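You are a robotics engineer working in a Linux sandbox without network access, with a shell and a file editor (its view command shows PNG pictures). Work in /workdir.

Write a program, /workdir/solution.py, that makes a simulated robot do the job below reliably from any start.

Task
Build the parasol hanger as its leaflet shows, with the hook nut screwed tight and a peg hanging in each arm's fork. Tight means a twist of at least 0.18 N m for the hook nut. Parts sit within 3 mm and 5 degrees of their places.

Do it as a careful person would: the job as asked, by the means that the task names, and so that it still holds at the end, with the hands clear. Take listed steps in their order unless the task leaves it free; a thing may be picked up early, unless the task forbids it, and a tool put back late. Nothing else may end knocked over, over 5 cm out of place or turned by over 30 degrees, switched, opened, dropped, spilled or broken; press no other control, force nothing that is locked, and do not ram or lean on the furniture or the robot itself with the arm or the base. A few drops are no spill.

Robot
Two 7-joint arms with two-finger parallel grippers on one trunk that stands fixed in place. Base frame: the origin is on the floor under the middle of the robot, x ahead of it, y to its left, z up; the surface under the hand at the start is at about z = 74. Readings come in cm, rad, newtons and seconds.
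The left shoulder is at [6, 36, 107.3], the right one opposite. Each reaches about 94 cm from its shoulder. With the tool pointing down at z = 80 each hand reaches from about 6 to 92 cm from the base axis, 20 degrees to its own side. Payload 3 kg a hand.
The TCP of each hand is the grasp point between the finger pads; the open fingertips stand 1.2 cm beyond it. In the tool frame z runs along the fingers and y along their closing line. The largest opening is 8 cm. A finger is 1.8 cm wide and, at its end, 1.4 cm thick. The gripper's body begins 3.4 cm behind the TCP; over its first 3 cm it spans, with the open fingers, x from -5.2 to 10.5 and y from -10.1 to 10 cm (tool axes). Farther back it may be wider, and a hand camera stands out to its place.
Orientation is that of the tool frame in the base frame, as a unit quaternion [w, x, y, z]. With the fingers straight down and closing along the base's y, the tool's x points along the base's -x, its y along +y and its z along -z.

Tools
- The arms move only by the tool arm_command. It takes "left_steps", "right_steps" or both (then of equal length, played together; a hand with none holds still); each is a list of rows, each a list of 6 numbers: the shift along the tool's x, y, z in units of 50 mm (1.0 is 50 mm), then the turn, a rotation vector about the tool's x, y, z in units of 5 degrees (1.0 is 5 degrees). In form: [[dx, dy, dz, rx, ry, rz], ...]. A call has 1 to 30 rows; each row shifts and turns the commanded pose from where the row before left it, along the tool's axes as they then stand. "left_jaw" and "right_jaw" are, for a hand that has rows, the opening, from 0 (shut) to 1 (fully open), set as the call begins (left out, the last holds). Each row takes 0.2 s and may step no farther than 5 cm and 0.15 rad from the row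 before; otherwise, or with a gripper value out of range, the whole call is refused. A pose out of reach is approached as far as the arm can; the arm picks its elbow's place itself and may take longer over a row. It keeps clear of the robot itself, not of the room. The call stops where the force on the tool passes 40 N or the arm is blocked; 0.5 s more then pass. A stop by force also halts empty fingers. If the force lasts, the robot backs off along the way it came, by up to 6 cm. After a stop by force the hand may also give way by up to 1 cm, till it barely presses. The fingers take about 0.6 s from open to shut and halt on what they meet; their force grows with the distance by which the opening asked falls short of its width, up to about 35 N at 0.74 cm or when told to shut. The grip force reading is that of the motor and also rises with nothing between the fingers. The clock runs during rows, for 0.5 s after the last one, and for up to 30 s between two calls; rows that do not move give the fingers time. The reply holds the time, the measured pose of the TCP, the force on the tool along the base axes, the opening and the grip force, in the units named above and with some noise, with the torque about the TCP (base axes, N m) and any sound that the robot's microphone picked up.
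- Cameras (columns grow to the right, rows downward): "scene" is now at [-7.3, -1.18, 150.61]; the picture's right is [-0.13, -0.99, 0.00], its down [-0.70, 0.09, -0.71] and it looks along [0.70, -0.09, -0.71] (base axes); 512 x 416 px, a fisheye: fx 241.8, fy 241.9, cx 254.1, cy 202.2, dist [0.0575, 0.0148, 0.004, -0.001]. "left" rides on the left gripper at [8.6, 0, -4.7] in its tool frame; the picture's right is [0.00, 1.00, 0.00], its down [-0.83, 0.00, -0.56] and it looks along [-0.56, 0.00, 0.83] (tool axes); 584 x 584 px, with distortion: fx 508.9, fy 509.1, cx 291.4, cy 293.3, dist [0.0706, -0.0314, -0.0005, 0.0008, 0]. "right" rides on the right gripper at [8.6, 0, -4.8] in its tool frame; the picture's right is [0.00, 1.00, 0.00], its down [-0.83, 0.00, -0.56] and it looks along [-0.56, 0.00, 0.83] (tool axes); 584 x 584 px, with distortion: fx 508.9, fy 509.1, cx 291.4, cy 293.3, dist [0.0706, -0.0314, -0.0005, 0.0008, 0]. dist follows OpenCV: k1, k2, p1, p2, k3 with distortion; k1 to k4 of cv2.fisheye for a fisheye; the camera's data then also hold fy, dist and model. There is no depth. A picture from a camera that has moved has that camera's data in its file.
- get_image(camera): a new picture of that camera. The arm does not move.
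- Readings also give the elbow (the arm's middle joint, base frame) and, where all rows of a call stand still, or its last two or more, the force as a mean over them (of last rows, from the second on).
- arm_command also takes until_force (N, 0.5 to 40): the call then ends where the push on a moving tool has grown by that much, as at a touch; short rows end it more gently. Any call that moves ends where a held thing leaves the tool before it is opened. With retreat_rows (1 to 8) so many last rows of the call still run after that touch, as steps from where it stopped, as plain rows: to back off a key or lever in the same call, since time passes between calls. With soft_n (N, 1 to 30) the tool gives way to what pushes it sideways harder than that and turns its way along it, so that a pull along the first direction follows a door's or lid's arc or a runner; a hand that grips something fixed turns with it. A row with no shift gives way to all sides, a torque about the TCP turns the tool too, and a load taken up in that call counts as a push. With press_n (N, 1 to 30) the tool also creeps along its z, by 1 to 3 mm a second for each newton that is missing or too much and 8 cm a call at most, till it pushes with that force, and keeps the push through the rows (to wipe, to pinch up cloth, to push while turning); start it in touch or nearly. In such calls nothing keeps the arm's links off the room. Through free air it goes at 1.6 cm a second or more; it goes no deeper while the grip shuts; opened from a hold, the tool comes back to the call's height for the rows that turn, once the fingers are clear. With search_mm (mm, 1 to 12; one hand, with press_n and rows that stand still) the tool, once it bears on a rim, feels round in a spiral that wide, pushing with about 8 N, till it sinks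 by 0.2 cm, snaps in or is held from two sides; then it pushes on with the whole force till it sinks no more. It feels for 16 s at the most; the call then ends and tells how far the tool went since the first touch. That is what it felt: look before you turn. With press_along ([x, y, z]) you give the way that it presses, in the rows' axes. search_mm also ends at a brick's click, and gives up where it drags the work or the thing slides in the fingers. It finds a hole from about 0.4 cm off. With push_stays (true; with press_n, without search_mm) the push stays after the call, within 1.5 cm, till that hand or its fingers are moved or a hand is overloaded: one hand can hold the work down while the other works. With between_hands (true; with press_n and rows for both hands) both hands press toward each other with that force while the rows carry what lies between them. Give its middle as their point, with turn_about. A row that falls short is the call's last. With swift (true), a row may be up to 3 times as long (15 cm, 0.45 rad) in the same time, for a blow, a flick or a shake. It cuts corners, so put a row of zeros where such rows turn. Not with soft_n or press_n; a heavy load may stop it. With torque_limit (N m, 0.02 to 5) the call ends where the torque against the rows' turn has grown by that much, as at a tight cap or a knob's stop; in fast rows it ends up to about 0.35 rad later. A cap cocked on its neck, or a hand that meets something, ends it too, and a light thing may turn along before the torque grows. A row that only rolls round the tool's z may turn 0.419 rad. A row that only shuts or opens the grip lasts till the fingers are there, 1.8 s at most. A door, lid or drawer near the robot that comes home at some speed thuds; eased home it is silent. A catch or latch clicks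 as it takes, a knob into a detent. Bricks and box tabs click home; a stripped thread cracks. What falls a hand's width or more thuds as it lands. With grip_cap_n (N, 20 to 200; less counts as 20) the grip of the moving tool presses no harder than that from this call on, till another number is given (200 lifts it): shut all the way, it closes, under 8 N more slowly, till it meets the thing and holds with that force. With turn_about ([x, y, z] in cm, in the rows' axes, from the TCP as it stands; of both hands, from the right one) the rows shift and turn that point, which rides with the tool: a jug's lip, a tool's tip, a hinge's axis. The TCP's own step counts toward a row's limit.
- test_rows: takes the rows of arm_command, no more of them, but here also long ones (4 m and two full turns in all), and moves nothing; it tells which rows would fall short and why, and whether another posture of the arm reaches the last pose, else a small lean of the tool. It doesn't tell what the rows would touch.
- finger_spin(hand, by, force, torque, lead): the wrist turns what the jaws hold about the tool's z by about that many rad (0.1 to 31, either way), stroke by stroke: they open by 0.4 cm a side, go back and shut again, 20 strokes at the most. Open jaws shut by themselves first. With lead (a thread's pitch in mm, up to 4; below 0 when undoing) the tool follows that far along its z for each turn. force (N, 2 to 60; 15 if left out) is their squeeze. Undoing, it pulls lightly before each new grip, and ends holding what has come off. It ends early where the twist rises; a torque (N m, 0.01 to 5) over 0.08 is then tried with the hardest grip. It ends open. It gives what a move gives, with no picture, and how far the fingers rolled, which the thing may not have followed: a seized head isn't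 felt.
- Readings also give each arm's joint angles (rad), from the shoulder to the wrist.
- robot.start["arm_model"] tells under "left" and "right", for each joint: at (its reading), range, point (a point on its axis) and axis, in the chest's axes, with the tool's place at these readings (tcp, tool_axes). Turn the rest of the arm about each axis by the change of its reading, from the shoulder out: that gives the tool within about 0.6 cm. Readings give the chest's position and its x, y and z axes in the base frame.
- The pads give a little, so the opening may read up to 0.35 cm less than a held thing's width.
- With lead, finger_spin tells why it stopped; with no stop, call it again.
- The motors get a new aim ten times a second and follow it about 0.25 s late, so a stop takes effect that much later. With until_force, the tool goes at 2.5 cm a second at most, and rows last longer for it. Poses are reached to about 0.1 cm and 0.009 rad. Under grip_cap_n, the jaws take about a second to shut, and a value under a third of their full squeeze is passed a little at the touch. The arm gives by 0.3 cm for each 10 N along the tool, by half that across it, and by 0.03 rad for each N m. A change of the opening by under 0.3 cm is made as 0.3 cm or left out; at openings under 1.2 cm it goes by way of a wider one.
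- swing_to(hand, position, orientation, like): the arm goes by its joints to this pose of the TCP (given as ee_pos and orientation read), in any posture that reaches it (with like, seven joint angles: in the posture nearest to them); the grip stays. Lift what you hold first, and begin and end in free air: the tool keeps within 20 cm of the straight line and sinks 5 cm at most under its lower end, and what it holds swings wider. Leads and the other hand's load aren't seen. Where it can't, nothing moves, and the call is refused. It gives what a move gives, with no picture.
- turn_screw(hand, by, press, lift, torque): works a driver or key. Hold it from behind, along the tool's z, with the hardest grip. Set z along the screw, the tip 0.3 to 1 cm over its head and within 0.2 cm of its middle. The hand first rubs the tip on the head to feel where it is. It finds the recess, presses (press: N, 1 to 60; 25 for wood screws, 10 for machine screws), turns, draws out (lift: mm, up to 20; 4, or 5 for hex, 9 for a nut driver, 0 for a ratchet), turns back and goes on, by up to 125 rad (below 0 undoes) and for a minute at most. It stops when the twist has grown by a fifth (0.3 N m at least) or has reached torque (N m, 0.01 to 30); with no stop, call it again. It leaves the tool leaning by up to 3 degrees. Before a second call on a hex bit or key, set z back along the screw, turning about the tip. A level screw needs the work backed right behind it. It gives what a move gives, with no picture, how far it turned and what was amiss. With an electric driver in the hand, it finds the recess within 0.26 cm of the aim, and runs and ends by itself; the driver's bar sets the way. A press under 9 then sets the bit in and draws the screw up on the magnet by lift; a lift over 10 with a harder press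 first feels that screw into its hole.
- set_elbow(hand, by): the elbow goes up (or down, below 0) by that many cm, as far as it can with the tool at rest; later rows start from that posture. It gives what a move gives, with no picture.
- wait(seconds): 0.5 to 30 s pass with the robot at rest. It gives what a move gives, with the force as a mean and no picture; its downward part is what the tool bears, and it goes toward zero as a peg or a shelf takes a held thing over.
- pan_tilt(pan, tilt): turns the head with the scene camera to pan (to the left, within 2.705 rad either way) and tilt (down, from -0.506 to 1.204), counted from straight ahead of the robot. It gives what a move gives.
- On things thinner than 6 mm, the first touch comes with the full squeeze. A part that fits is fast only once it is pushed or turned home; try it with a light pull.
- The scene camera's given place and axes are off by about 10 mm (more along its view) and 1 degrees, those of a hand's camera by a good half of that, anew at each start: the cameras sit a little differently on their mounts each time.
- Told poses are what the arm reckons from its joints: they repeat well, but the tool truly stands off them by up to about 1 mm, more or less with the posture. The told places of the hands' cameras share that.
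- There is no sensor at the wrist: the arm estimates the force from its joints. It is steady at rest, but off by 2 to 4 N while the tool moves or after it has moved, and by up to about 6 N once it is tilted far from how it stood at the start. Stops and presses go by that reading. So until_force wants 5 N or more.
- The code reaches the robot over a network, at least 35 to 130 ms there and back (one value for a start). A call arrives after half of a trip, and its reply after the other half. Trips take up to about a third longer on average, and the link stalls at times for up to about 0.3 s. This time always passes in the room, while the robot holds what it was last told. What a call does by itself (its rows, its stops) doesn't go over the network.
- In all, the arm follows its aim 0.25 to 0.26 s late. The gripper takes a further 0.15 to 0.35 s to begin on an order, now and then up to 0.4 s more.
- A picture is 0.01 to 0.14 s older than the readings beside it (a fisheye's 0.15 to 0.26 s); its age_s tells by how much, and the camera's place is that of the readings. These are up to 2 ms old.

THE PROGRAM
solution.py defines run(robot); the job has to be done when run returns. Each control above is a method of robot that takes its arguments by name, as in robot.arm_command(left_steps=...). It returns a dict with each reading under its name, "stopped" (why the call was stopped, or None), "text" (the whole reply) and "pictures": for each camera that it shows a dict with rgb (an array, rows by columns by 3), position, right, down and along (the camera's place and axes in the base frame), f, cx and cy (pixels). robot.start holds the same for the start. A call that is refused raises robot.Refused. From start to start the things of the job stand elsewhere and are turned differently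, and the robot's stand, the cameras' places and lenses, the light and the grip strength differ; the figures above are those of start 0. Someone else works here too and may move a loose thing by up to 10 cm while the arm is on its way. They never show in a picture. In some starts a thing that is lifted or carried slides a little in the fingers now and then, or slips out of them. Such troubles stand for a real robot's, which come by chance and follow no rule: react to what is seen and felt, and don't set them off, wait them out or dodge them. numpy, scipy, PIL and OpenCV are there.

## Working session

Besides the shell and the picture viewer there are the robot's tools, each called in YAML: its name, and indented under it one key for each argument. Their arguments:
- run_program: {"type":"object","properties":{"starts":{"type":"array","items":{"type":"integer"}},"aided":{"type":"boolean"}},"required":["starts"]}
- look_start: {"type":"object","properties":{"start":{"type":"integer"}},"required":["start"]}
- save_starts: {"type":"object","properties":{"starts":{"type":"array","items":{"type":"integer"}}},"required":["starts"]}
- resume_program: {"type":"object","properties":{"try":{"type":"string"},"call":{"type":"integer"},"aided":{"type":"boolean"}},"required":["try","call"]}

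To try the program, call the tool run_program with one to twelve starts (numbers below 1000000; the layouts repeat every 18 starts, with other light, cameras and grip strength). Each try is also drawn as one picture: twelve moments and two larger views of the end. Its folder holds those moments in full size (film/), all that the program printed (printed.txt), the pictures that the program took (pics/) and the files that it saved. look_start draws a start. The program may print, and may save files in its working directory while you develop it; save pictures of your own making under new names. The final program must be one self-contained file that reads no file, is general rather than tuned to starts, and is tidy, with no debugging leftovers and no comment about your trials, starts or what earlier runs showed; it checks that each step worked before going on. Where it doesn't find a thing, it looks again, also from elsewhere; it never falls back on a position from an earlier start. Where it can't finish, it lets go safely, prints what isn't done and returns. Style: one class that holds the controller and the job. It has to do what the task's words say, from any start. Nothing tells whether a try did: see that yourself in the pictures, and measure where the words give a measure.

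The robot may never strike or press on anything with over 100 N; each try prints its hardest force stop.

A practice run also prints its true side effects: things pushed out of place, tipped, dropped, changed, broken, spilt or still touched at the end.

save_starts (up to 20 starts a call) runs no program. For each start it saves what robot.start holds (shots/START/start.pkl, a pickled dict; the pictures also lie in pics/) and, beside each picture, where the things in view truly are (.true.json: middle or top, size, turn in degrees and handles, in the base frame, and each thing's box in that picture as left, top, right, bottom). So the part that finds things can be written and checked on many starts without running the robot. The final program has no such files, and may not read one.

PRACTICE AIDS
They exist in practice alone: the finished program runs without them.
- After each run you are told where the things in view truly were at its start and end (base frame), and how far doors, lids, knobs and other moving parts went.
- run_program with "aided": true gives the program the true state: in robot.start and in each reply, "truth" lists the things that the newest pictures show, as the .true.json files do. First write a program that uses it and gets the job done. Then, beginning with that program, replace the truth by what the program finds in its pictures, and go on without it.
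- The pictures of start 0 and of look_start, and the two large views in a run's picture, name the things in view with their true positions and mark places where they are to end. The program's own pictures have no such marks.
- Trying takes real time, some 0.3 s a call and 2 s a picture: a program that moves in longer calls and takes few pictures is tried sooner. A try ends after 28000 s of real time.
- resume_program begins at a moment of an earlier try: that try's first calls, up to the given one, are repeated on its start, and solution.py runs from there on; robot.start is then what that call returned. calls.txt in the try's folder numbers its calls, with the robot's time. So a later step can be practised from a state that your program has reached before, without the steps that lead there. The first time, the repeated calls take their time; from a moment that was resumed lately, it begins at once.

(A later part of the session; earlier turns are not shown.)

```bash
cd /workdir; cat src/30_vision.py src/35_search.py
```

```text
# ---------------------------------------------------------------- pictures

PAD_CORNER = (1.31, 0.78, 0.665)    # the outer corner of a pad's dark side face, from the TCP of the shut hand


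def make_view(picture, camera, hidden=()):
    """A picture ready for measuring; camera is its pose and hidden lists (model, pose) before it."""
    rgb = cv2.GaussianBlur(picture["rgb"].astype(np.float32), (0, 0), 0.7)
    red, green, blue = cv2.split(rgb)
    total = red + green + blue + 30
    grain = np.median(np.abs(green - cv2.GaussianBlur(green, (0, 0), 1.5))[::3, ::3])
    tints = {"blue": np.clip((np.minimum(blue, 1.4 * green) - red) / total / 0.1 - 0.3, 0, 1),
             "pink": np.clip((red + blue - 2 * green) / total / 0.1 - 0.9, 0, 1) * (red > blue)}
    tints["pale"] = (np.clip(1.3 - (red - blue) / total / 0.16, 0, 1) * np.clip(total / 40 - 3.2, 0, 1)
                     * (1 - tints["blue"]) * (1 - tints["pink"]))
    return Record(rgb=rgb, tints=tints, faint=1.2 + 5 * grain, camera=camera, hidden=list(hidden),
                  lens=np.array([[picture["f"], 0, picture["cx"]], [0, picture["fy"], picture["cy"]], [0, 0, 1]]),
                  dist=np.asarray(picture["dist"], float), size=np.array(rgb.shape[1::-1]))


def project(view, points):
    """The pixels of points and their depths along the view."""
    local = apply(inv(view.camera), points)
    x, y = np.clip(local[:, :2] / np.maximum(local[:, 2:], 1e-3), -1.2, 1.2).T
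    k1, k2, p1, p2, k3 = view.dist
    r2 = x * x + y * y
    gain = 1 + r2 * (k1 + r2 * (k2 + r2 * k3))
    bent = np.column_stack([x * gain + 2 * p1 * x * y + p2 * (r2 + 2 * x * x),
                            y * gain + 2 * p2 * x * y + p1 * (r2 + 2 * y * y)])
    return bent * view.lens.diagonal()[:2] + view.lens[:2, 2], local[:, 2]


def sight_lines(view, pixels):
    """The directions of pixels in the camera's own axes, scaled to a depth of 1."""
    flat = cv2.undistortPoints(np.asarray(pixels, float).reshape(-1, 1, 2), view.lens, view.dist)[:, 0]
    return np.column_stack([flat, np.ones(len(flat))])


def on_plane(view, pixels, height):
    """Where the sight lines through pixels meet the level plane at that height."""
    rays = sight_lines(view, pixels) @ view.camera[:3, :3].T
    return view.camera[:3, 3] + rays * (height - view.camera[2, 3]) / np.minimum(rays[:, 2:], -1e-3)


def in_picture(view, pixels, depths, border=4):
    return (depths > 1) & np.all((pixels > border) & (pixels < view.size - 1 - border), axis=1)


def pick_values(image, pixels):
    flat = np.asarray(pixels, np.float32).reshape(len(pixels), -1, 2)
    values = cv2.remap(image, flat[..., 0], flat[..., 1], cv2.INTER_LINEAR, borderMode=cv2.BORDER_REPLICATE)
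    return values.reshape(np.shape(pixels)[:-1] + image.shape[2:])


def unhidden(view, points, others=()):
    """Which points no finger and none of the other (model, pose) pairs hides from the camera."""
    free = np.ones(len(points), bool)
    eye = view.camera[:3, 3]
    for model, pose in [(m, view.camera @ p) for m, p in view.hidden] + list(others):
        back = inv(pose)
        way, middle = unit(points - eye), apply(pose, model.middle) - eye
        near = np.flatnonzero(free & (norm(np.cross(way, middle), axis=1) < model.radius))
        if len(near):
            free[near] = first_hit(model, apply(back, eye), apply(back, points[near])) > 0.998
    return free


def outline(view, model, pose, others=(), spacing=3.0):
    """The points on a model's edges that a view shows, or None if there are hardly any."""
    eye = apply(inv(pose), view.camera[:3, 3])
    sight = unit(eye - model.point)
    face1, face2 = np.sum(sight * model.n1, axis=1), np.sum(sight * model.n2, axis=1)
    index = np.flatnonzero((face1 * face2 < 0) | (model.sharp & (face1 > 0) & (face2 > 0)))
    points = apply(pose, model.point[index])
    pixels, depths = project(view, points)
    along = project(view, apply(pose, model.point[index] + 0.01 * model.tangent[index]))[0] - pixels
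    keep = np.flatnonzero(in_picture(view, pixels, depths) & (norm(along, axis=1) * depths > 1.0))
    keep = keep[first_hit(model, eye, model.point[index[keep]]) > 0.998]
    cells = np.floor(pixels[keep] / spacing) @ (1, 4096)
    keep = keep[np.unique(cells, return_index=True)[1]]
    keep = keep[unhidden(view, points[keep], others)]
    if len(keep) < 6:
        return None
    index, pixels, depths = index[keep], pixels[keep], depths[keep]
    normal = unit(along[keep] @ [[0, 1], [-1, 0]])
    bulge = project(view, apply(pose, model.point[index] + 0.01 * (model.n1 + model.n2)[index]))[0] - pixels
    normal *= np.where(np.sum(bulge * normal, axis=1) < 0, -1, 1)[:, None]
    beside = points[keep] + (normal @ view.camera[:3, :2].T) * depths[:, None] * 3 / view.lens[0, 0]
    rim = np.isinf(first_hit(model, eye, apply(inv(pose), beside)))
    return Record(point=model.point[index], pixel=pixels, normal=normal, rim=rim)


def edge_peaks(view, line, reach, tint):
    """Offsets along each outline point's normal at which the picture has an edge, and their merits."""
    steps = np.arange(-reach - 2, reach + 2.1, 0.5)
    grid = line.pixel[:, None] + steps[:, None] * line.normal[:, None]
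    side = line.normal[:, None] @ [[0, 1], [-1, 0]]
    strips = np.stack([pick_values(view.rgb, grid + k * side) for k in (-2, -0.7, 0.7, 2)])
    slopes = strips[:, :, 2:] - strips[:, :, :-2]
    mean = slopes.mean(axis=0)
    strength = norm(mean, axis=-1)
    before, here, after = strength[:, 2:-4], strength[:, 3:-3], strength[:, 4:-2]
    offsets = steps[4:-4] + 0.25 * np.clip((after - before) / np.maximum(2 * here - before - after, 1e-6), -1, 1)
    aligned = np.clip(1.5 - 1.5 * norm(slopes - mean, axis=-1).mean(axis=0)[:, 3:-3] / (here + 1e-6), 0, 1)
    merit = ((here >= before) & (here > after)) * aligned * here ** 2 / (here ** 2 + (2 * view.faint) ** 2)
    if tint:
        colour = pick_values(view.tints[tint], grid)
        inside, outside = colour[:, :-8], colour[:, 8:]
        merit *= 0.05 + 0.95 * np.where(line.rim[:, None], inside * (1 - 0.7 * outside), np.maximum(inside, outside))
    return offsets, merit


def fit(views, model, guess, spread, others=(), reach=10, axes=None, pivot=None, spacing=3.0):
    """Lays a model onto the edges in views.

    spread holds how far the guess may be off: three shifts (cm) of the pivot and three turns
    (degrees), along axes (the base's if left out). Returns the pose, the share of the outline that
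    the pictures support, the number of outline points and the covariance in the terms of spread.
    """
    axes = np.eye(3) if axes is None else axes[:3, :3]
    centre = apply(guess, model.middle if pivot is None else pivot)
    prior = np.diag(1 / np.r_[spread[:3], np.radians(spread[3:])] ** 2)
    state, pose, normal_matrix = np.zeros(6), guess, prior
    widths = [w for w in (24, 14, 8, 4.5) if w < reach] + [2.5, 1.5]
    for width in [reach] + widths + [None]:
        seen = []
        for view in views:
            line = outline(view, model, pose, others, spacing * (1 if (width or 0) < 5 else 1.7))
            if line is not None:
                seen.append((view, line, *edge_peaks(view, line, max(width or 0, 2.5), model.tint)))
        if not seen:
            return Record(pose=guess, support=0.0, count=0, covariance=inv(prior))
        if width is None:
            break
        for _ in range(4):
            normal_matrix, gradient = prior.copy(), -prior @ state
            for view, line, offsets, merit in seen:
                points = apply(pose, line.point)
                pixels, depths = project(view, points)
                at = np.sum((pixels - line.pixel) * line.normal, axis=1)[:, None]
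                chance = merit * np.exp(-0.5 * ((offsets - at) / (0.45 * width)) ** 2)
                total = chance.sum(axis=1)
                error = np.sum(chance * (offsets - at), axis=1) / (total + 1e-9)
                weight = total / (total + 0.25) / max(1.0, 0.35 * width) ** 2 * min(1, 80 / len(total))
                flat = apply(inv(view.camera), points)[:, :2] / depths[:, None]
                pull = np.column_stack([line.normal, -np.sum(line.normal * flat, axis=1)])
                pull = pull @ view.camera[:3, :3].T * (view.lens[0, 0] / depths[:, None])
                jacobian = np.hstack([pull @ axes, np.cross(points - centre - axes @ state[:3], pull) @ axes])
                normal_matrix += jacobian.T @ (weight[:, None] * jacobian)
                gradient += jacobian.T @ (weight * error)
            state += np.linalg.solve(normal_matrix, gradient)
            pose = shift(*(axes @ state[:3])) @ twist(axes @ state[3:], centre) @ guess
    hits = [(merit * (np.abs(offsets) < 1.1)).max(axis=1) for _, _, offsets, merit in seen]
    return Record(pose=pose, support=np.concatenate(hits).mean(), count=sum(map(len, hits)),
                  covariance=inv(normal_matrix))


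def doubled(x, y):
    """Directions with their angles doubled, so that opposite ones agree and crossing ones cancel."""
    return np.stack([x * x - y * y, 2 * x * y], axis=-1)


def alignments(view, model, guess, others, reach):
    """The guess, shifted across a view by up to reach (cm) to where its outline runs along edges."""
    line = outline(view, model, guess, others, 8)
    if line is None:
        return []
    dx, dy = cv2.Sobel(view.rgb, -1, 1, 0) / 4, cv2.Sobel(view.rgb, -1, 0, 1) / 4
    edges = cv2.GaussianBlur(doubled(dx, dy).sum(axis=2), (0, 0), 1.5)
    edges /= cv2.GaussianBlur((dx * dx + dy * dy).sum(axis=2), (0, 0), 1.5)[..., None] + (2 * view.faint) ** 2
    if model.tint:
        edges *= cv2.dilate(view.tints[model.tint], np.ones((9, 9)))[..., None]
    scale = view.lens[0, 0] / np.mean(project(view, apply(guess, line.point))[1])
    steps = np.arange(-reach * scale, reach * scale, 2)
    shifts = np.stack(np.meshgrid(steps, steps), axis=-1)
    score = sum(pick_values(edges, pixel + shifts) @ way for pixel, way in zip(line.pixel, doubled(*line.normal.T)))
    peaks = score == cv2.dilate(score, np.ones((7, 7)))
    return [shift(*(view.camera[:3, :2] @ offset / scale)) @ guess for offset in shifts[peaks][np.argsort(-score[peaks])[:3]]]


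def finger_model(width):
    """The two fingers as the hand's camera sees them, in the tool's frame."""
    y = width / 2
    return solid(mirrored(np.vstack([box((-1.35, 1.35), (y, y + 1.3), (0.7,)), box((-1.35, 1.35), (y, y + 1.4), (-0.7,)),
                                     box((-0.9, 0.9), (y, y + 1.3), (1.1,))]), Y)
                 + mirrored(np.vstack([box((-1.35, 1.35), (y, y + 1.4), (-0.7,)), box((-1.35, 1.35), (y, y + 3), (-3.4,))]), Y))


def pad_offset(view, width):
    """Where the finger pads seem to be, for a view whose camera is given in the tool's frame."""
    x, y, z = PAD_CORNER
    model = solid(mirrored(box((x - 0.3, x), (width / 2, width / 2 + y), (z - 1.41, z)), Y))
    keep = np.all(np.abs(model.point + (0, 0, 2)) > (x - 0.01, width / 2 + 0.25, z + 0.75), axis=1)
    for name in ("point", "tangent", "n1", "n2", "sharp"):
        setattr(model, name, getattr(model, name)[keep])
    grey = np.log(cv2.GaussianBlur(view.rgb.sum(axis=2), (0, 0), 2) + 30)
    offsets = np.mgrid[-1.8:1.81:0.1, -1.8:1.81:0.1, -3:3.01:0.2].reshape(3, -1).T @ view.camera[:3, :3].T
    contrast = np.zeros(len(offsets))
    for point, outward in zip(model.point[:24], unit((model.n1 + model.n2) * (0, 1, 1))):
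        outside, inside = (pick_values(grey, project(view, point + step * outward + offsets)[0].reshape(37, -1, 2))
                           for step in (0.12, -0.12))
        contrast += np.clip(outside - inside, -1, 0.7).ravel()
    return fit([view], model, shift(*offsets[contrast.argmax()]), (0.3, 0.3, 0.3, 0.01, 0.01, 0.01), reach=8)


# ---------------------------------------------------------------- finding things on the table

CELL = 0.3
GROUND = np.moveaxis(np.mgrid[20:106:CELL, -70:70:CELL], 0, -1)    # the part of the table within the arms' reach


def rest(model, tilt, step=15, period=360, mark=None):
    """A way to lie on the table, with the mark that shows it from above at each heading."""
    mark = [apply(tilt, piece) for piece in mark or model.pieces]
    low, high = np.vstack(mark).min(axis=0), np.vstack(mark).max(axis=0)
    middle, floor = (low + high) / 2, apply(tilt, model.corners)[:, 2].min()
    half = int((norm(high[:2] - low[:2]) / 2 + 2) / CELL)
    headings, stencils = np.arange(0, period, step), []
    for angle in headings:
        blank = np.ones((2 * half + 1,) * 2, np.uint8)
        for piece in mark:
            cells = apply(turn(Z, angle), piece - middle)[:, 1::-1] / CELL + half
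            cv2.fillConvexPoly(blank, cv2.convexHull(np.int32(16 * cells)), 0, shift=4)
        away = cv2.distanceTransform(blank, cv2.DIST_L2, 3) * CELL
        inside, halo = away == 0, (away > 0.55) & (away < 1.6)
        stencils.append(np.float32(inside / inside.sum() - halo / halo.sum()))
    return Record(pose=shift(-middle[0], -middle[1], -floor) @ tilt, height=middle[2] - floor,
                  headings=headings, stencils=stencils)


def plan_view(views, images, weights, height):
    """The weighted mean of images, one for each view, as seen from above on a level plane."""
    points = np.column_stack([GROUND.reshape(-1, 2), np.full(GROUND.size // 2, height)])
    total, sum_of_weights = np.zeros(GROUND.shape[:2], np.float32), 1e-3
    for view, image, weight in zip(views, images, weights):
        pixels, depths = project(view, points)
        seen = in_picture(view, pixels, depths).reshape(total.shape)
        pixels = pixels.reshape(GROUND.shape)
        weight = seen * pick_values(weight, pixels / 4)
        total += weight * pick_values(cv2.GaussianBlur(image, (0, 0), 1), pixels)
        sum_of_weights = sum_of_weights + weight
    nearby = cv2.GaussianBlur(total, (0, 0), 10) / cv2.GaussianBlur(sum_of_weights, (0, 0), 10)
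    return (total + 0.1 * nearby) / (sum_of_weights + 0.1), sum_of_weights > 0.5


def open_ground(view, table, others):
    """A quarter-size mask of where a view shows neither the fingers nor those other things."""
    pixels = np.mgrid[:view.size[0]:4, :view.size[1]:4].T
    free = unhidden(view, on_plane(view, pixels.reshape(-1, 2), table), others).reshape(pixels.shape[:2])
    return cv2.erode(np.float32(free), np.ones((3, 3)))


def best_views(views, point, count):
    """The views that have a point nearest to their middle."""
    offsets = [angle_between(point - view.camera[:3, 3], view.camera[:3, 2]) for view in views]
    return [views[i] for i in np.argsort(offsets)[:count] if offsets[i] < 40]


def search(views, kind, rests, count, table, known):
    """The poses of up to count things of a kind that rest in those ways, besides the known things."""
    others = [(thing.kind.model, thing.pose) for thing in known]
    alike = [pair for pair, thing in zip(others, known) if kind.colour in (thing.kind.colour, "pale") or thing.kind.name == "leaflet"]
    masks = [open_ground(view, table, alike) for view in views]
    tries, scores = [], []
    for way in rests:
        colour, seen = plan_view(views, [view.tints[kind.colour] for view in views], masks, table + way.height)
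        tries += [(way, angle) for angle in way.headings]
        scores += [seen * cv2.filter2D(colour, -1, stencil, borderType=cv2.BORDER_REPLICATE) for stencil in way.stencils]
    scores = np.array(scores)
    peaks, found = scores.max(axis=0), []
    for _ in range(2 * count + 8):
        cell = np.unravel_index(peaks.argmax(), peaks.shape)
        sure = [result.peak for result in found if result.support > 1.3 * kind.proof]
        if peaks[cell] < (0.75 * min(sure) if len(sure) >= count else 0.12):
            break
        near = tuple(slice(max(c - 8, 0), c + 9) for c in cell)
        local, spots = scores[:, near[0], near[1]].reshape(len(tries), -1), GROUND[near].reshape(-1, 2)
        best, guesses = local.max(axis=1), []
        for i in np.argsort(-best):
            way, angle = tries[i]
            rivals = [(a, score) for w, a, score, _ in guesses if w is way]
            if best[i] > 0.4 * peaks[cell] and all(abs(a - angle) > 14 and best[i] > 0.75 * score for a, score in rivals):
                guesses.append((way, angle, best[i], shift(*spots[local[i].argmax()], table) @ turn(Z, angle) @ way.pose))
        chosen = best_views(views, np.r_[GROUND[cell], table + guesses[0][0].height], 4)
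        rough = [fit(chosen[:2], kind.model, guess, kind.spread, others, spacing=5) for *_, guess in guesses]
        rough.sort(key=lambda result: -result.support)
        result = max((fit(chosen, kind.model, result.pose, kind.spread, others, reach=6) for result in rough[:3]),
                     key=lambda result: result.support)
        taken = np.r_[GROUND[cell], table][None]
        if result.support > kind.proof and result.count > 40:
            taken = np.vstack([taken, apply(result.pose, kind.model.skin)])
            if all(overlap(kind.model, result.pose, earlier.pose) < 0.25 for earlier in found):
                result.peak = peaks[cell]
                found.append(result)
                others.append((kind.model, result.pose))
        peaks[cKDTree(taken[:, :2]).query(GROUND, distance_upper_bound=2)[0] < 2] = 0
    return [result.pose for result in sorted(found, key=lambda result: -result.support)[:count]]


def find_leaflet(views, model, table):
    """The leaflet's pose, from the long pale edge on which it stands, or None."""
    masks = [open_ground(view, table, ()) for view in views]
    pale = plan_view(views, [view.tints["pale"] for view in views], masks, table)[0]
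    best, guess = 0.3, None
    for angle in range(-40, 41, 4):
        depth, across = np.moveaxis(np.mgrid[-80:81, -80:81].T.swapaxes(0, 1) * CELL @ turn(Z, angle)[:2, :2], -1, 0)
        sheet = (depth > 0) & (depth < 4) & (np.abs(across) < 21)
        border = (depth > -3) & (depth < 4) & (np.abs(across) < 25) & ~sheet
        score = cv2.filter2D(pale, -1, np.float32(sheet / sheet.sum() - border / border.sum()), borderType=cv2.BORDER_CONSTANT)
        if score.max() > best:
            best, guess = score.max(), shift(*GROUND.reshape(-1, 2)[score.argmax()], table) @ turn(Z, angle)
    return guess if guess is None else fit(views, model, guess, (1, 1, 0.02, 0.02, 0.02, 3), reach=14, spacing=6).pose


def overlap(model, pose, other):
    """The share of a model's skin at one pose that lies on or in the same model at another."""
    return np.mean(depth_in(model, apply(inv(other) @ pose, model.skin[::3])) > -0.3)
```

```bash
cd /workdir; cat src/40_limbs.py src/45_room.py
```

```text
# ---------------------------------------------------------------- the robot's arms

STRAIGHT_ELBOW = 0.5    # rad: the elbow's reading when the arm is stretched out


def make_limb(model, chest):
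    """An arm's joints in the base frame, from the robot's description of them."""
    axes = unit(np.array(model["axis"]) @ chest[:3, :3].T)
    low, high = np.transpose(model["range"])
    low[3] = max(low[3], STRAIGHT_ELBOW)
    return Record(at=np.array(model["at"]), low=low, high=high, axes=axes, points=apply(chest, model["point"]),
                  skews=np.cross(np.eye(3), axes[:, None]),
                  tool=chest @ frame(model["tcp"], np.transpose(model["tool_axes"])))


def forward(limb, joints):
    """Tool poses, joint places and joint axes for rows of joint angles."""
    angle = (np.atleast_2d(joints) - limb.at)[..., None, None]
    turns = np.eye(3) + np.sin(angle) * limb.skews + (1 - np.cos(angle)) * (limb.skews @ limb.skews)
    steps = np.tile(np.eye(4), turns.shape[:2] + (1, 1))
    steps[..., :3, :3] = turns
    steps[..., :3, 3] = limb.points - np.einsum("nkij,kj->nki", turns, limb.points)
    for k in range(1, 7):
        steps[:, k] = steps[:, k - 1] @ steps[:, k]
    points = np.einsum("nkij,kj->nki", steps[..., :3, :3], limb.points) + steps[..., :3, 3]
    return steps[:, 6] @ limb.tool, points, np.einsum("nkij,kj->nki", steps[..., :3, :3], limb.axes)


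def strain(limb, joints):
    """How awkward postures are, and the slope of that: joints near their stops, an elbow swung out."""
    room_low, room_high = joints - limb.low, limb.high - joints
    near_low, near_high = np.maximum(0.5 - room_low, 0), np.maximum(0.5 - room_high, 0)
    swung = joints * (0, 0, 0.5, 0, 0.15, 0, 0)
    return np.sum(8 * (near_low ** 2 + near_high ** 2) + swung * joints, axis=-1), 16 * (near_high - near_low) + 2 * swung


def solve_joints(limb, tools, seeds, rounds=40):
    """Joint angles that reach the tool poses from the seeds, and whether they do."""
    joints = np.array(seeds, float)
    for left in range(rounds, -1, -1):
        now, points, axes = forward(limb, joints)
        error = np.hstack([(tools[:, :3, 3] - now[:, :3, 3]) / 40,
                           Rotation.from_matrix(tools[:, :3, :3] @ now[:, :3, :3].swapaxes(1, 2)).as_rotvec()])
        if not left:
            return joints, norm(error, axis=1) < 0.002
        effects = np.concatenate([np.cross(axes, now[:, None, :3, 3] - points) / 40, axes], axis=2)
        jacobian = effects.swapaxes(1, 2)
        effects = effects * np.clip(np.minimum(joints - limb.low, limb.high - joints) / 0.4, 0, 1)[..., None] ** 2
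        ease = np.clip(-0.12 * strain(limb, joints)[1], -0.1, 0.1) * (left > 6)
        wanted = error[..., None] - jacobian @ ease[..., None]
        step = ease + (effects @ np.linalg.solve(jacobian @ effects + 0.0005 * np.eye(6), wanted))[..., 0]
        step /= np.maximum(np.abs(step).max(axis=1, keepdims=True) / 0.5, 1)
        joints = np.clip(joints + step, limb.low + 0.08, limb.high - 0.08)


def postures(limb, tools):
    """The least awkward elbow-up posture for each tool pose and its strain, infinite out of reach."""
    tools = np.asarray(tools)
    seeds = np.tile((0.0, 0.4, 0.0, 1.6, 0.0, 1.1, 0.0), (3, len(tools), 1))
    wrists = tools[:, :3, 3] - 20 * tools[:, :3, 2] - limb.points[0]
    seeds[..., 0] = np.arctan2(wrists[:, 1], wrists[:, 0]) * limb.axes[0, 2]
    seeds[..., 6] = limb.low[6] + np.array([[0.15], [0.5], [0.85]]) * (limb.high - limb.low)[6]
    joints, reached = solve_joints(limb, np.tile(tools, (3, 1, 1)), seeds.reshape(-1, 7))
    cost = np.where(reached, strain(limb, joints)[0], np.inf).reshape(3, -1)
    return joints.reshape(3, -1, 7)[cost.argmin(axis=0), np.arange(len(tools))], cost.min(axis=0)


# ---------------------------------------------------------------- keeping clear

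BODY = np.array([((-2.1, -10.2, -6.4), (2.1, 10.2, -3.4)), ((-3.2, -10.4, -11), (3.2, 10.4, -6.4)),
                 ((-3.2, -8.7, -14.5), (3.2, 8.7, -11)), ((-5.2, -1.6, -8), (0, 1.6, -4.3)),
                 ((7, -1.7, -7.5), (10.6, 1.7, -3.4)), ((2, -1.3, -10), (8, 1.3, -5.5)), ((-4.2, -4.2, -29), (4.2, 4.2, -10.5))])
FINGER = np.array([((-0.9, 0, 0.7), (0.9, 1.4, 1.2)), ((-1.35, 0, -0.7), (1.35, 1.45, 0.7)),
                   ((-1.35, 0, -3.4), (1.35, 2.6, -0.7))])
FOREARM = np.array([(0, 0, 5.5), (0, 8, 5.5), (0.2, 8, 4.5), (0.4, 7, 5), (0.6, 3, 6.5), (0.8, 0, 6.5), (1, 0, 7)])
HOLDER_HEIGHT = 3.6    # the tallest of the parts' holders, which are seen only as edges on the table


def fill(boxes, step):
    return np.vstack([box(*(np.linspace(low, high, int((high - low) / step) + 2) for low, high in limits.T)) for limits in boxes])


BODY_POINTS, FINGER_POINTS = fill(BODY, 1.5), fill(FINGER, 0.5)


def finger_points(opening):
    return np.vstack(mirrored(FINGER_POINTS + (0, opening / 2, 0), Y))


def hand_points(opening):
    return np.vstack([BODY_POINTS, finger_points(opening)])


def distance_to(boxes, points):
    outside = np.maximum(np.maximum(boxes[:, 0] - points[:, None], points[:, None] - boxes[:, 1]), 0)
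    return np.sqrt(np.einsum("nki,nki->nk", outside, outside).min(initial=1e4))


def hand_room(points, opening):
    """The room to spare between a hand and points in its tool frame; below 0 they are too near."""
    beside = np.column_stack([points[:, 0], np.abs(points[:, 1]) - opening / 2, points[:, 2]])
    return min(distance_to(BODY, points) - 0.35, 3 * distance_to(FINGER, beside[points[:, 2] > -6]) - 0.75)


def cells_under(points):
    return tuple(np.clip(np.int32((points[:, :2] - GROUND[0, 0]) / CELL + 0.5), 0, np.array(GROUND.shape[:2]) - 1).T)


def distance_map(points):
    """For each cell of the table, how far it is from the nearest cell under one of the points."""
    free = np.ones(GROUND.shape[:2], np.uint8)
    free[cells_under(points)] = 0
    return cv2.distanceTransform(free, cv2.DIST_L2, 3) * CELL


def tool_room(scene, tool, opening):
    """The room to spare round a hand."""
    if apply(tool, finger_points(opening))[:, 2].min() < scene.table - 0.15:
        return -1.0
    body = apply(tool, BODY_POINTS)
    room = np.min(body[:, 2] - HOLDER_HEIGHT * (scene.bare[cells_under(body)] < 0.7)) - scene.table - 0.4
    if room < 0:
        return room
    near = scene.tree.data[scene.tree.query_ball_point(apply(tool, (0, 0, -11)), 21, return_sorted=False)]
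    near = apply(inv(tool), near)
    return min(2 * room, hand_room(near[np.all(np.abs(near[:, :2] - (2.5, 0)) < (11.5, 13.5), axis=1)], opening), 3)


def limb_room(scene, limb, joints):
    """The room to spare round the forearm, a row of balls, for rows of joint angles."""
    _, points, axes = forward(limb, joints)
    wrist, elbow, side = points[:, 5, None], points[:, 3, None], axes[:, 5, None]
    centres = wrist + FOREARM[:, :1] * (elbow - wrist) + FOREARM[:, 1:2] * side
    gaps = np.minimum(scene.tree.query(centres, distance_upper_bound=12)[0], centres[..., 2] - scene.table - HOLDER_HEIGHT)
    return np.min(gaps - FOREARM[:, 2], axis=1) - 0.8


def way_costs(scene, limb, ways, openings):
    """What it costs an arm to follow each way, a list of tool poses: infinite if it cannot."""
    ways = np.asarray(ways)
    joints, costs = postures(limb, ways[:, 0])
    least = np.full(len(ways), np.inf)
    for k in range(ways.shape[1]):
        open_ways = np.flatnonzero(np.isfinite(costs))
        if not len(open_ways):
            break
        joints[open_ways], reached = solve_joints(limb, ways[open_ways, k], joints[open_ways], 14 if k else 0)
        room = np.minimum([tool_room(scene, ways[i, k], openings[i]) for i in open_ways], limb_room(scene, limb, joints[open_ways]))
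        least[open_ways] = np.minimum(least[open_ways], room)
        costs[open_ways[~reached | (room <= 0)]] = np.inf
    return costs + 1.5 * np.maximum(1.8 - least, 0) ** 2


def backed_off(poses):
    """A way with two more poses, by which the hand comes to its far end."""
    return poses + [poses[-1] @ shift(z=-6), poses[-1] @ shift(z=-12)]


def swing_room(scene, limb, first, last, opening, load):
    """The least room to spare while the joints go straight from first to last with a load of points."""
    joints = np.linspace(first, last, int(np.abs(last - first).max() / 0.07) + 3)
    tools = forward(limb, joints)[0]
    carried = np.vstack([apply(tool, load) for tool in tools])
    room = min(limb_room(scene, limb, joints).min(), scene.tree.query(carried, distance_upper_bound=9)[0].min() - 0.5,
               carried[:, 2].min() - scene.table - HOLDER_HEIGHT + 0.5)
    for tool in tools:
        if room > 2:
            room = min(room, tool_room(scene, tool, opening))
    return room


def covered(thing, others):
    """Whether another thing lies on this one."""
    skin = apply(thing.pose, thing.kind.model.skin)
    tree = cKDTree(skin[:, :2])
    for other in others:
        points = apply(other.pose, other.kind.model.skin)
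        pairs = tree.sparse_distance_matrix(cKDTree(points[:, :2]), 0.3, output_type="ndarray")
        if len(pairs) > 20 and 0.3 < np.mean(points[pairs["j"], 2] - skin[pairs["i"], 2]) < 6:
            return True
    return False


def bare_ground(views, table, known):
    """For each cell of the table, how far it is from edges that no known thing accounts for."""
    edges = []
    for view in views:
        shade = cv2.GaussianBlur(np.log(view.rgb + 10), (0, 0), 1.2)
        edges.append(np.hypot(cv2.Sobel(shade, -1, 1, 0), cv2.Sobel(shade, -1, 0, 1)).max(axis=2))
    others = [(thing.kind.model, thing.pose) for thing in known]
    masks = [cv2.erode(open_ground(view, table, others), np.ones((3, 3))) for view in views]
    busy = plan_view(views, edges, masks, table)[0]
    seen = plan_view(views, edges, [open_ground(view, table, ()) for view in views], table)[1]
    return cv2.distanceTransform(np.uint8(seen & (busy < 0.25)), cv2.DIST_L2, 3) * CELL
```

```bash
cd /workdir; sed -n 1,310p src/60_builder.py
```

```text
# ---------------------------------------------------------------- the controller and the job

STEPS = ("post", "hub", "arm", "disc", "nut", "peg")    # the leaflet's order
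SURVEY = ((44, 42, 0), (80, 42, 180), (80, 14, 180), (61, 14, -90), (44, 14, 0))    # x, y to the hand's side, heading
SURVEY_SHIFTS = ((0, 0), (-4, -5), (2, 6), (-9, 2))
SURVEY_HEIGHT = 52
LIFT = [shift(z=3.5), shift(z=7)]


def camera_pose(picture):
    return frame(picture["position"], np.column_stack([picture["right"], picture["down"], picture["along"]]))


def overhead(x, y, z, angle):
    """The pose of a camera that looks straight down."""
    return frame((x, y, z), turn(Z, angle)[:3, :3] @ np.column_stack([Y, X, -Z]))


class HangerBuilder:
    """Keeps a model of the table, plans each part's way to its seat and moves the two arms."""

    def __init__(self, robot):
        self.robot = robot
        self.kinds = make_kinds()
        self.things = []
        self.numbers = iter(range(10 ** 6))
        self.failed = []    # tool poses at which a grasp went wrong
        self.surveys = 0
        self.table = 74.0
        self.bare = np.zeros(GROUND.shape[:2])
        start = robot.start
        chest = frame(start["chest position"], np.transpose(start["chest axes"]))
        self.hands = []
        for name, side in (("left", 1), ("right", -1)):
            limb = make_limb(start["arm_model"][name], chest)
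            mount = inv(limb.tool) @ camera_pose(start["pictures"][name])
            self.hands.append(Record(name=name, side=side, limb=limb, told=mount, mount=mount, held=None, aim=np.eye(4),
                                     rest=shift(28, 50 * side, 116) @ turn(Y, 180)))
        self.read(start)

    # ------------------------------------------------------------ moving

    def read(self, reply):
        """Takes in the readings and tells what stopped the call.

        A hand's aim is its commanded pose, which the hand follows but for a little sticking.
        """
        for hand in self.hands:
            w, *xyz = reply[hand.name + "_orientation"]
            hand.pose = frame(reply[hand.name + "_ee_pos"], Rotation.from_quat([*xyz, w]).as_matrix())
            hand.joints = np.array(reply[hand.name + "_joint angles"])
            hand.width = reply[hand.name + "_gripper_width"]
            hand.force = np.array(reply[hand.name + "_force"])
            if reply.get("stopped") or not close(hand.aim, hand.pose, 0.6, 3):
                hand.aim = hand.pose
            if hand.held:
                hand.held.pose = hand.pose @ inv(hand.grip.pose)
        for hand in self.hands:
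            if hand.held and hand.width < hand.grip.width - 0.45:
                thing, hand.held = hand.held, None
                self.lose(thing, f"slipped out of the {hand.name} hand")
        return reply.get("stopped")

    def lose(self, thing, how):
        thing.lost = True
        raise RuntimeError(f"the {thing.kind.name} {how}")

    def move(self, hand, goal, step=4.0, swivel=7.0, **options):
        """Goes straight to a tool pose, by rows of about that step (cm) and swivel (degrees); tells if it got there."""
        distance, angle = apart(hand.aim, goal)
        count = min(int(max(distance / step, angle / swivel)) + 1, 30)
        poses = [blend(hand.aim, goal, k / count) for k in range(count + 1)]
        steps = [inv(a) @ b for a, b in zip(poses, poses[1:])]
        rows = [[*(s[:3, 3] / 5), *(np.degrees(rotvec_of(s)) / 5)] for s in steps]
        hand.aim = goal
        self.read(self.robot.arm_command(**{hand.name + "_steps": rows}, **options))
        return hand.aim is goal

    def set_jaws(self, hand, opening):
        self.move(hand, hand.aim, **{hand.name + "_jaw": opening / 8})

    def swing(self, hand, tool, joints):
        """Goes to a pose by the joints and tells whether the robot agreed to."""
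        *xyz, w = Rotation.from_matrix(tool[:3, :3]).as_quat()
        try:
            reply = self.robot.swing_to(hand=hand.name, position=list(tool[:3, 3]), orientation=[w, *xyz], like=list(joints))
        except self.robot.Refused:
            return False
        hand.aim = tool
        if self.read(reply):
            raise RuntimeError(f"the {hand.name} arm was stopped on its way: {reply['stopped']}")
        return True

    def scene(self, without=(), extra=()):
        """The points that a hand has to keep clear of."""
        points = [apply(thing.pose, thing.kind.model.skin) for thing in self.things
                  if not thing.lost and not any(thing is other for other in without)]
        return Record(tree=cKDTree(np.vstack([[(0, 0, 0)], *points, *extra])), table=self.table, bare=self.bare)

    def routes(self, hand, goal):
        """Clear routes to a tool pose, shortest first: back along the fingers, a swing, and in."""
        other = self.other(hand)
        scene = self.scene([hand.held], [apply(other.pose, hand_points(other.width))])
        load = apply(inv(hand.grip.pose), hand.held.kind.model.skin[::4]) if hand.held else np.array([(0, 0, 1.2)])
        last, cost = postures(hand.limb, [goal])
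        ends = []
        for pose, joints in ((hand.pose, hand.joints), (goal, last[0])):
            tools = np.array([shift(z=up * length) @ pose @ shift(z=(up - 1) * length)
                              for length in (0, 4, 8, 13, 19, 26) for up in (0, 1)])
            joints, reached = solve_joints(hand.limb, tools, np.tile(joints, (len(tools), 1)), 20)
            ends.append([(apart(pose, tool)[0], tool, angles) for i, (tool, angles) in enumerate(zip(tools, joints))
                         if reached[i] and np.isfinite(cost[0]) and (i % 2 == 0 or apart(tools[i - 1], tool)[0] > 1)
                         and all(tool_room(scene, blend(pose, tool, share), hand.width) > -0.3 for share in (0.25, 0.5, 0.75))])
        for (_, out, first), (_, into, last) in sorted(product(*ends), key=lambda pair: pair[0][0] + pair[1][0]):
            if swing_room(scene, hand.limb, first, last, hand.width, load) > 2:
                yield out, into, last

    def travel(self, hand, goal, detour=True):
        """Takes a hand and its load to a tool pose, clear of everything."""
        for out, into, joints in self.routes(hand, goal):
            if apart(hand.pose, out)[0] > 1 and not self.move(hand, out):
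                raise RuntimeError(f"the {hand.name} hand met something as it drew back")
            if self.swing(hand, into, joints):
                if apart(into, goal)[0] > 1 and not self.move(hand, goal, 2.5):
                    raise RuntimeError(f"the {hand.name} hand met something on its way in")
                return
        if not detour:
            raise RuntimeError(f"no clear route for the {hand.name} hand")
        self.travel(hand, shift(45, 25 * hand.side, self.table + 45) @ turn(Y, 180), False)
        self.travel(hand, goal, False)

    def other(self, hand):
        return self.hands[hand is self.hands[0]]

    def park(self, hand):
        if apart(hand.pose, hand.rest)[0] > 2:
            self.travel(hand, hand.rest)

    # ------------------------------------------------------------ seeing

    def look(self, hand):
        self.read(self.robot.wait(seconds=0.5))
        picture = self.robot.get_image(camera=hand.name)["pictures"][hand.name]
        hand.pose = camera_pose(picture) @ inv(hand.told)
        camera = hand.pose @ hand.mount
        view = make_view(picture, camera, [(finger_model(each.width), inv(camera) @ each.pose)
                                           for each in self.hands if each is hand or each.held])
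        view.hand, view.tool = hand, hand.pose
        return view

    def look_down(self, hand, x, y, angles, height=SURVEY_HEIGHT):
        """A view from above a place, at the first of those headings that the arm can take."""
        self.park(self.other(hand))
        tools = [overhead(x, y, self.table + height, angle) @ inv(hand.mount) for angle in angles]
        for tool, cost in zip(tools, postures(hand.limb, tools)[1]):
            if np.isfinite(cost):
                self.travel(hand, tool)
                return [self.look(hand)]
        return []

    def remount(self, hand, mount, views):
        hand.mount = mount
        for view in views:
            if view.hand is hand:
                view.camera, view.hidden = view.tool @ mount, [(model, inv(mount)) for model, _ in view.hidden]

    def survey(self):
        """Views of the whole table, each time from other places."""
        dx, dy = SURVEY_SHIFTS[self.surveys % len(SURVEY_SHIFTS)]
        self.surveys += 1
        for hand in self.hands:
            self.set_jaws(hand, 8)
        return [view for hand in self.hands for x, y, angle in SURVEY
                for view in self.look_down(hand, x + dx, (y + dy) * hand.side - 3, [angle * hand.side + k for k in (0, 45, -45)])]

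    def calibrate(self):
        """Surveys the table and finds how the cameras truly sit: by the finger pads, then by the foot."""
        views = self.survey()
        foot = self.kinds["foot"]
        guesses = search(views, Record(**{**vars(foot), "proof": 0.1}), foot.rests, 1, self.table, [])
        if not guesses:
            raise RuntimeError("the foot is nowhere to be seen")
        x, y, _ = guesses[0][:3, 3]
        for hand in self.hands[::-1]:
            views += self.look_down(hand, x - 4, y + 4 * hand.side, [90 * hand.side, 0], 42)
            self.set_jaws(hand, 4)
            view = self.look(hand)
            view.camera, view.hidden = hand.told, []
            self.remount(hand, inv(pad_offset(view, hand.width).pose) @ hand.told, views)
            self.set_jaws(hand, 8)
        sightings = []
        for view in views:
            if angle_between(guesses[0][:3, 3] - view.camera[:3, 3], view.camera[:3, 2]) < 32:
                result = fit([view], foot.model, guesses[0], (1.5, 1.5, 1, 0.5, 0.5, 5), reach=24)
                if result.support > 0.4:
                    sightings.append((view, apply(inv(view.camera), result.pose[:3, 3]), result.covariance[:3, :3]))

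        def mounts(state):
            return {hand.name: twist(rotvec, (PAD_CORNER[0], 0, PAD_CORNER[2])) @ hand.mount
                    for hand, rotvec in zip(self.hands, state[3:].reshape(2, 3))}

        def misfit(state):
            mount = mounts(state)
            return np.concatenate([state[3:] / 0.01] + [
                np.linalg.cholesky(inv(spread + 0.04 ** 2 * np.eye(3))).T @ (apply(view.tool @ mount[view.hand.name], seen) - state[:3])
                for view, seen, spread in sightings])

        state = least_squares(misfit, np.r_[guesses[0][:3, 3], np.zeros(6)], loss="soft_l1", f_scale=2).x
        for hand, mount in zip(self.hands, mounts(state).values()):
            self.remount(hand, mount, views)
        self.table = state[2]
        return views

    def of_kind(self, name, seated=None):
        return [thing for thing in self.things if thing.kind.name == name and seated in (None, thing.seat is not None)]

    def grounded(self, kind, pose):
        """A measured pose, raised if it reaches into the table."""
        return shift(z=max(self.table - apply(pose, kind.model.corners)[:, 2].min(), 0)) @ pose

    def seen(self, thing, views):
        """Whether views show a thing where it is thought to be."""
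        results = (self.measure(thing, view, (0.4, 0.4, 0.4, 2, 2, 4))
                   for view in best_views(views, apply(thing.pose, thing.kind.model.middle), 4))
        return any(result.support > thing.kind.proof and result.count > 30 and close(result.pose, thing.pose, 1.2, 12) for result in results)

    def find_foot(self, foot, views):
        """Follows the foot, with all that stands on it, to where views show it."""
        for pose in search(views, foot.kind, foot.kind.rests, 1, self.table, []):
            self.put(foot, min((pose @ turn(Z, angle) for angle in (0, 90, 180, 270)), key=lambda twin: apart(twin, foot.pose)[1]))
            foot.lost = False

    def check_hanger(self, views):
        """Marks as lost the parts that have left their seats, and no others."""
        for name in STEPS:
            for thing in self.of_kind(name, True):
                thing.lost = thing.seat.parent.lost or (thing.lost or name in ("arm", "peg")) and not self.seen(thing, views)

    def take_stock(self, views):
        """Checks the hanger against views of the table and finds all loose things anew."""
        self.things = [thing for thing in self.things if thing.seat or thing.kind.name not in STEPS]
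        for foot in self.of_kind("foot"):
            self.find_foot(foot, views)
        self.check_hanger(views)
        self.things = [thing for thing in self.things if not thing.lost]
        for kind in self.kinds.values():
            for rests in (kind.rests, kind.fallen):
                missing = kind.count - len(self.of_kind(kind.name))
                if missing and kind.name == "leaflet":
                    poses = [find_leaflet(views, kind.model, self.table)]
                else:
                    poses = search(views, kind, rests, missing, self.table, self.things) if missing and rests else []
                self.things += [Record(kind=kind, pose=self.grounded(kind, pose), seat=None, lost=False, number=next(self.numbers))
                                for pose in poses if pose is not None]
        self.bare = bare_ground(views, self.table, self.things)

    def models(self, without):
        return [(thing.kind.model, thing.pose) for thing in self.things if thing is not without and not thing.lost]

    def put(self, thing, pose):
        """Notes a thing's new pose, and those of the parts that sit in it."""
        thing.pose = pose
        for part in self.things:
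            if part.seat and part.seat.parent is thing:
                self.put(part, pose @ part.seat.offset)

    def measure(self, thing, view, spread, twins=()):
        """Fits a thing in a view, from where it is thought to be and from look-alike poses."""
        model, others = thing.kind.model, self.models(thing)
        best = fit([view], model, thing.pose, spread, others, reach=14)
        for twin in [np.eye(4), *twins]:
            for guess in alignments(view, model, thing.pose @ twin, others, 1.5):
                result = fit([view], model, guess, spread, others)
                if result.support > best.support + 0.04:
                    best = result
        return best

    def measure_load(self, hand, view):
        """Finds how the held thing lies between the fingers, where it may have slid or swung."""
        thing, best = hand.held, None
        for dx, dz, angle in sorted(product((0, -0.5, 0.5), (0, 0.5), (0, -10, 10, -22, 22)), key=np.count_nonzero):
            guess = hand.pose @ shift(dx, 0, dz) @ turn(Y, angle) @ inv(hand.grip.pose)
            result = fit([view], thing.kind.model, guess, (0.3, 0.07, 0.3, 1, 6, 2), self.models(thing), 24, hand.pose, hand.grip.pose[:3, 3])
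            if not best or result.support > best.support + 0.04:
                best = result
            if best.support > 0.6:
                break
        if best.support > thing.kind.proof:
            thing.pose, hand.grip.pose = best.pose, inv(best.pose) @ hand.pose
        return best

    # ------------------------------------------------------------ planning

    def loose(self):
        return [thing for thing in self.things if thing.kind.name in STEPS and thing.seat is None]

    def seats(self, kind):
        """The free seats of a kind, each once for every pose in which the part may sit there."""
        taken = [thing.seat.key for thing in self.of_kind(kind.name, True)]
        return [Record(parent=parent, key=(parent.number, index), offset=offset, way=kind.way, cost=0.0)
                for parent in self.of_kind(kind.parent) for index, offsets in enumerate(kind.seats)
                if (parent.number, index) not in taken for offset in offsets]

    def spots(self, thing, attitude):
        """Seats on the bare table for a thing in that attitude: near the hanger, but out of everything's way."""
        axis = self.of_kind("foot")[0].pose[:2, 3]
        model, points = thing.kind.model, self.scene([thing]).tree.data
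        corners = apply(attitude, model.corners)
        centred = shift(*-apply(attitude, model.middle)[:2], -corners[:, 2].min()) @ attitude
        regions = cv2.connectedComponents(np.uint8(self.bare > 1.5))[1]
```

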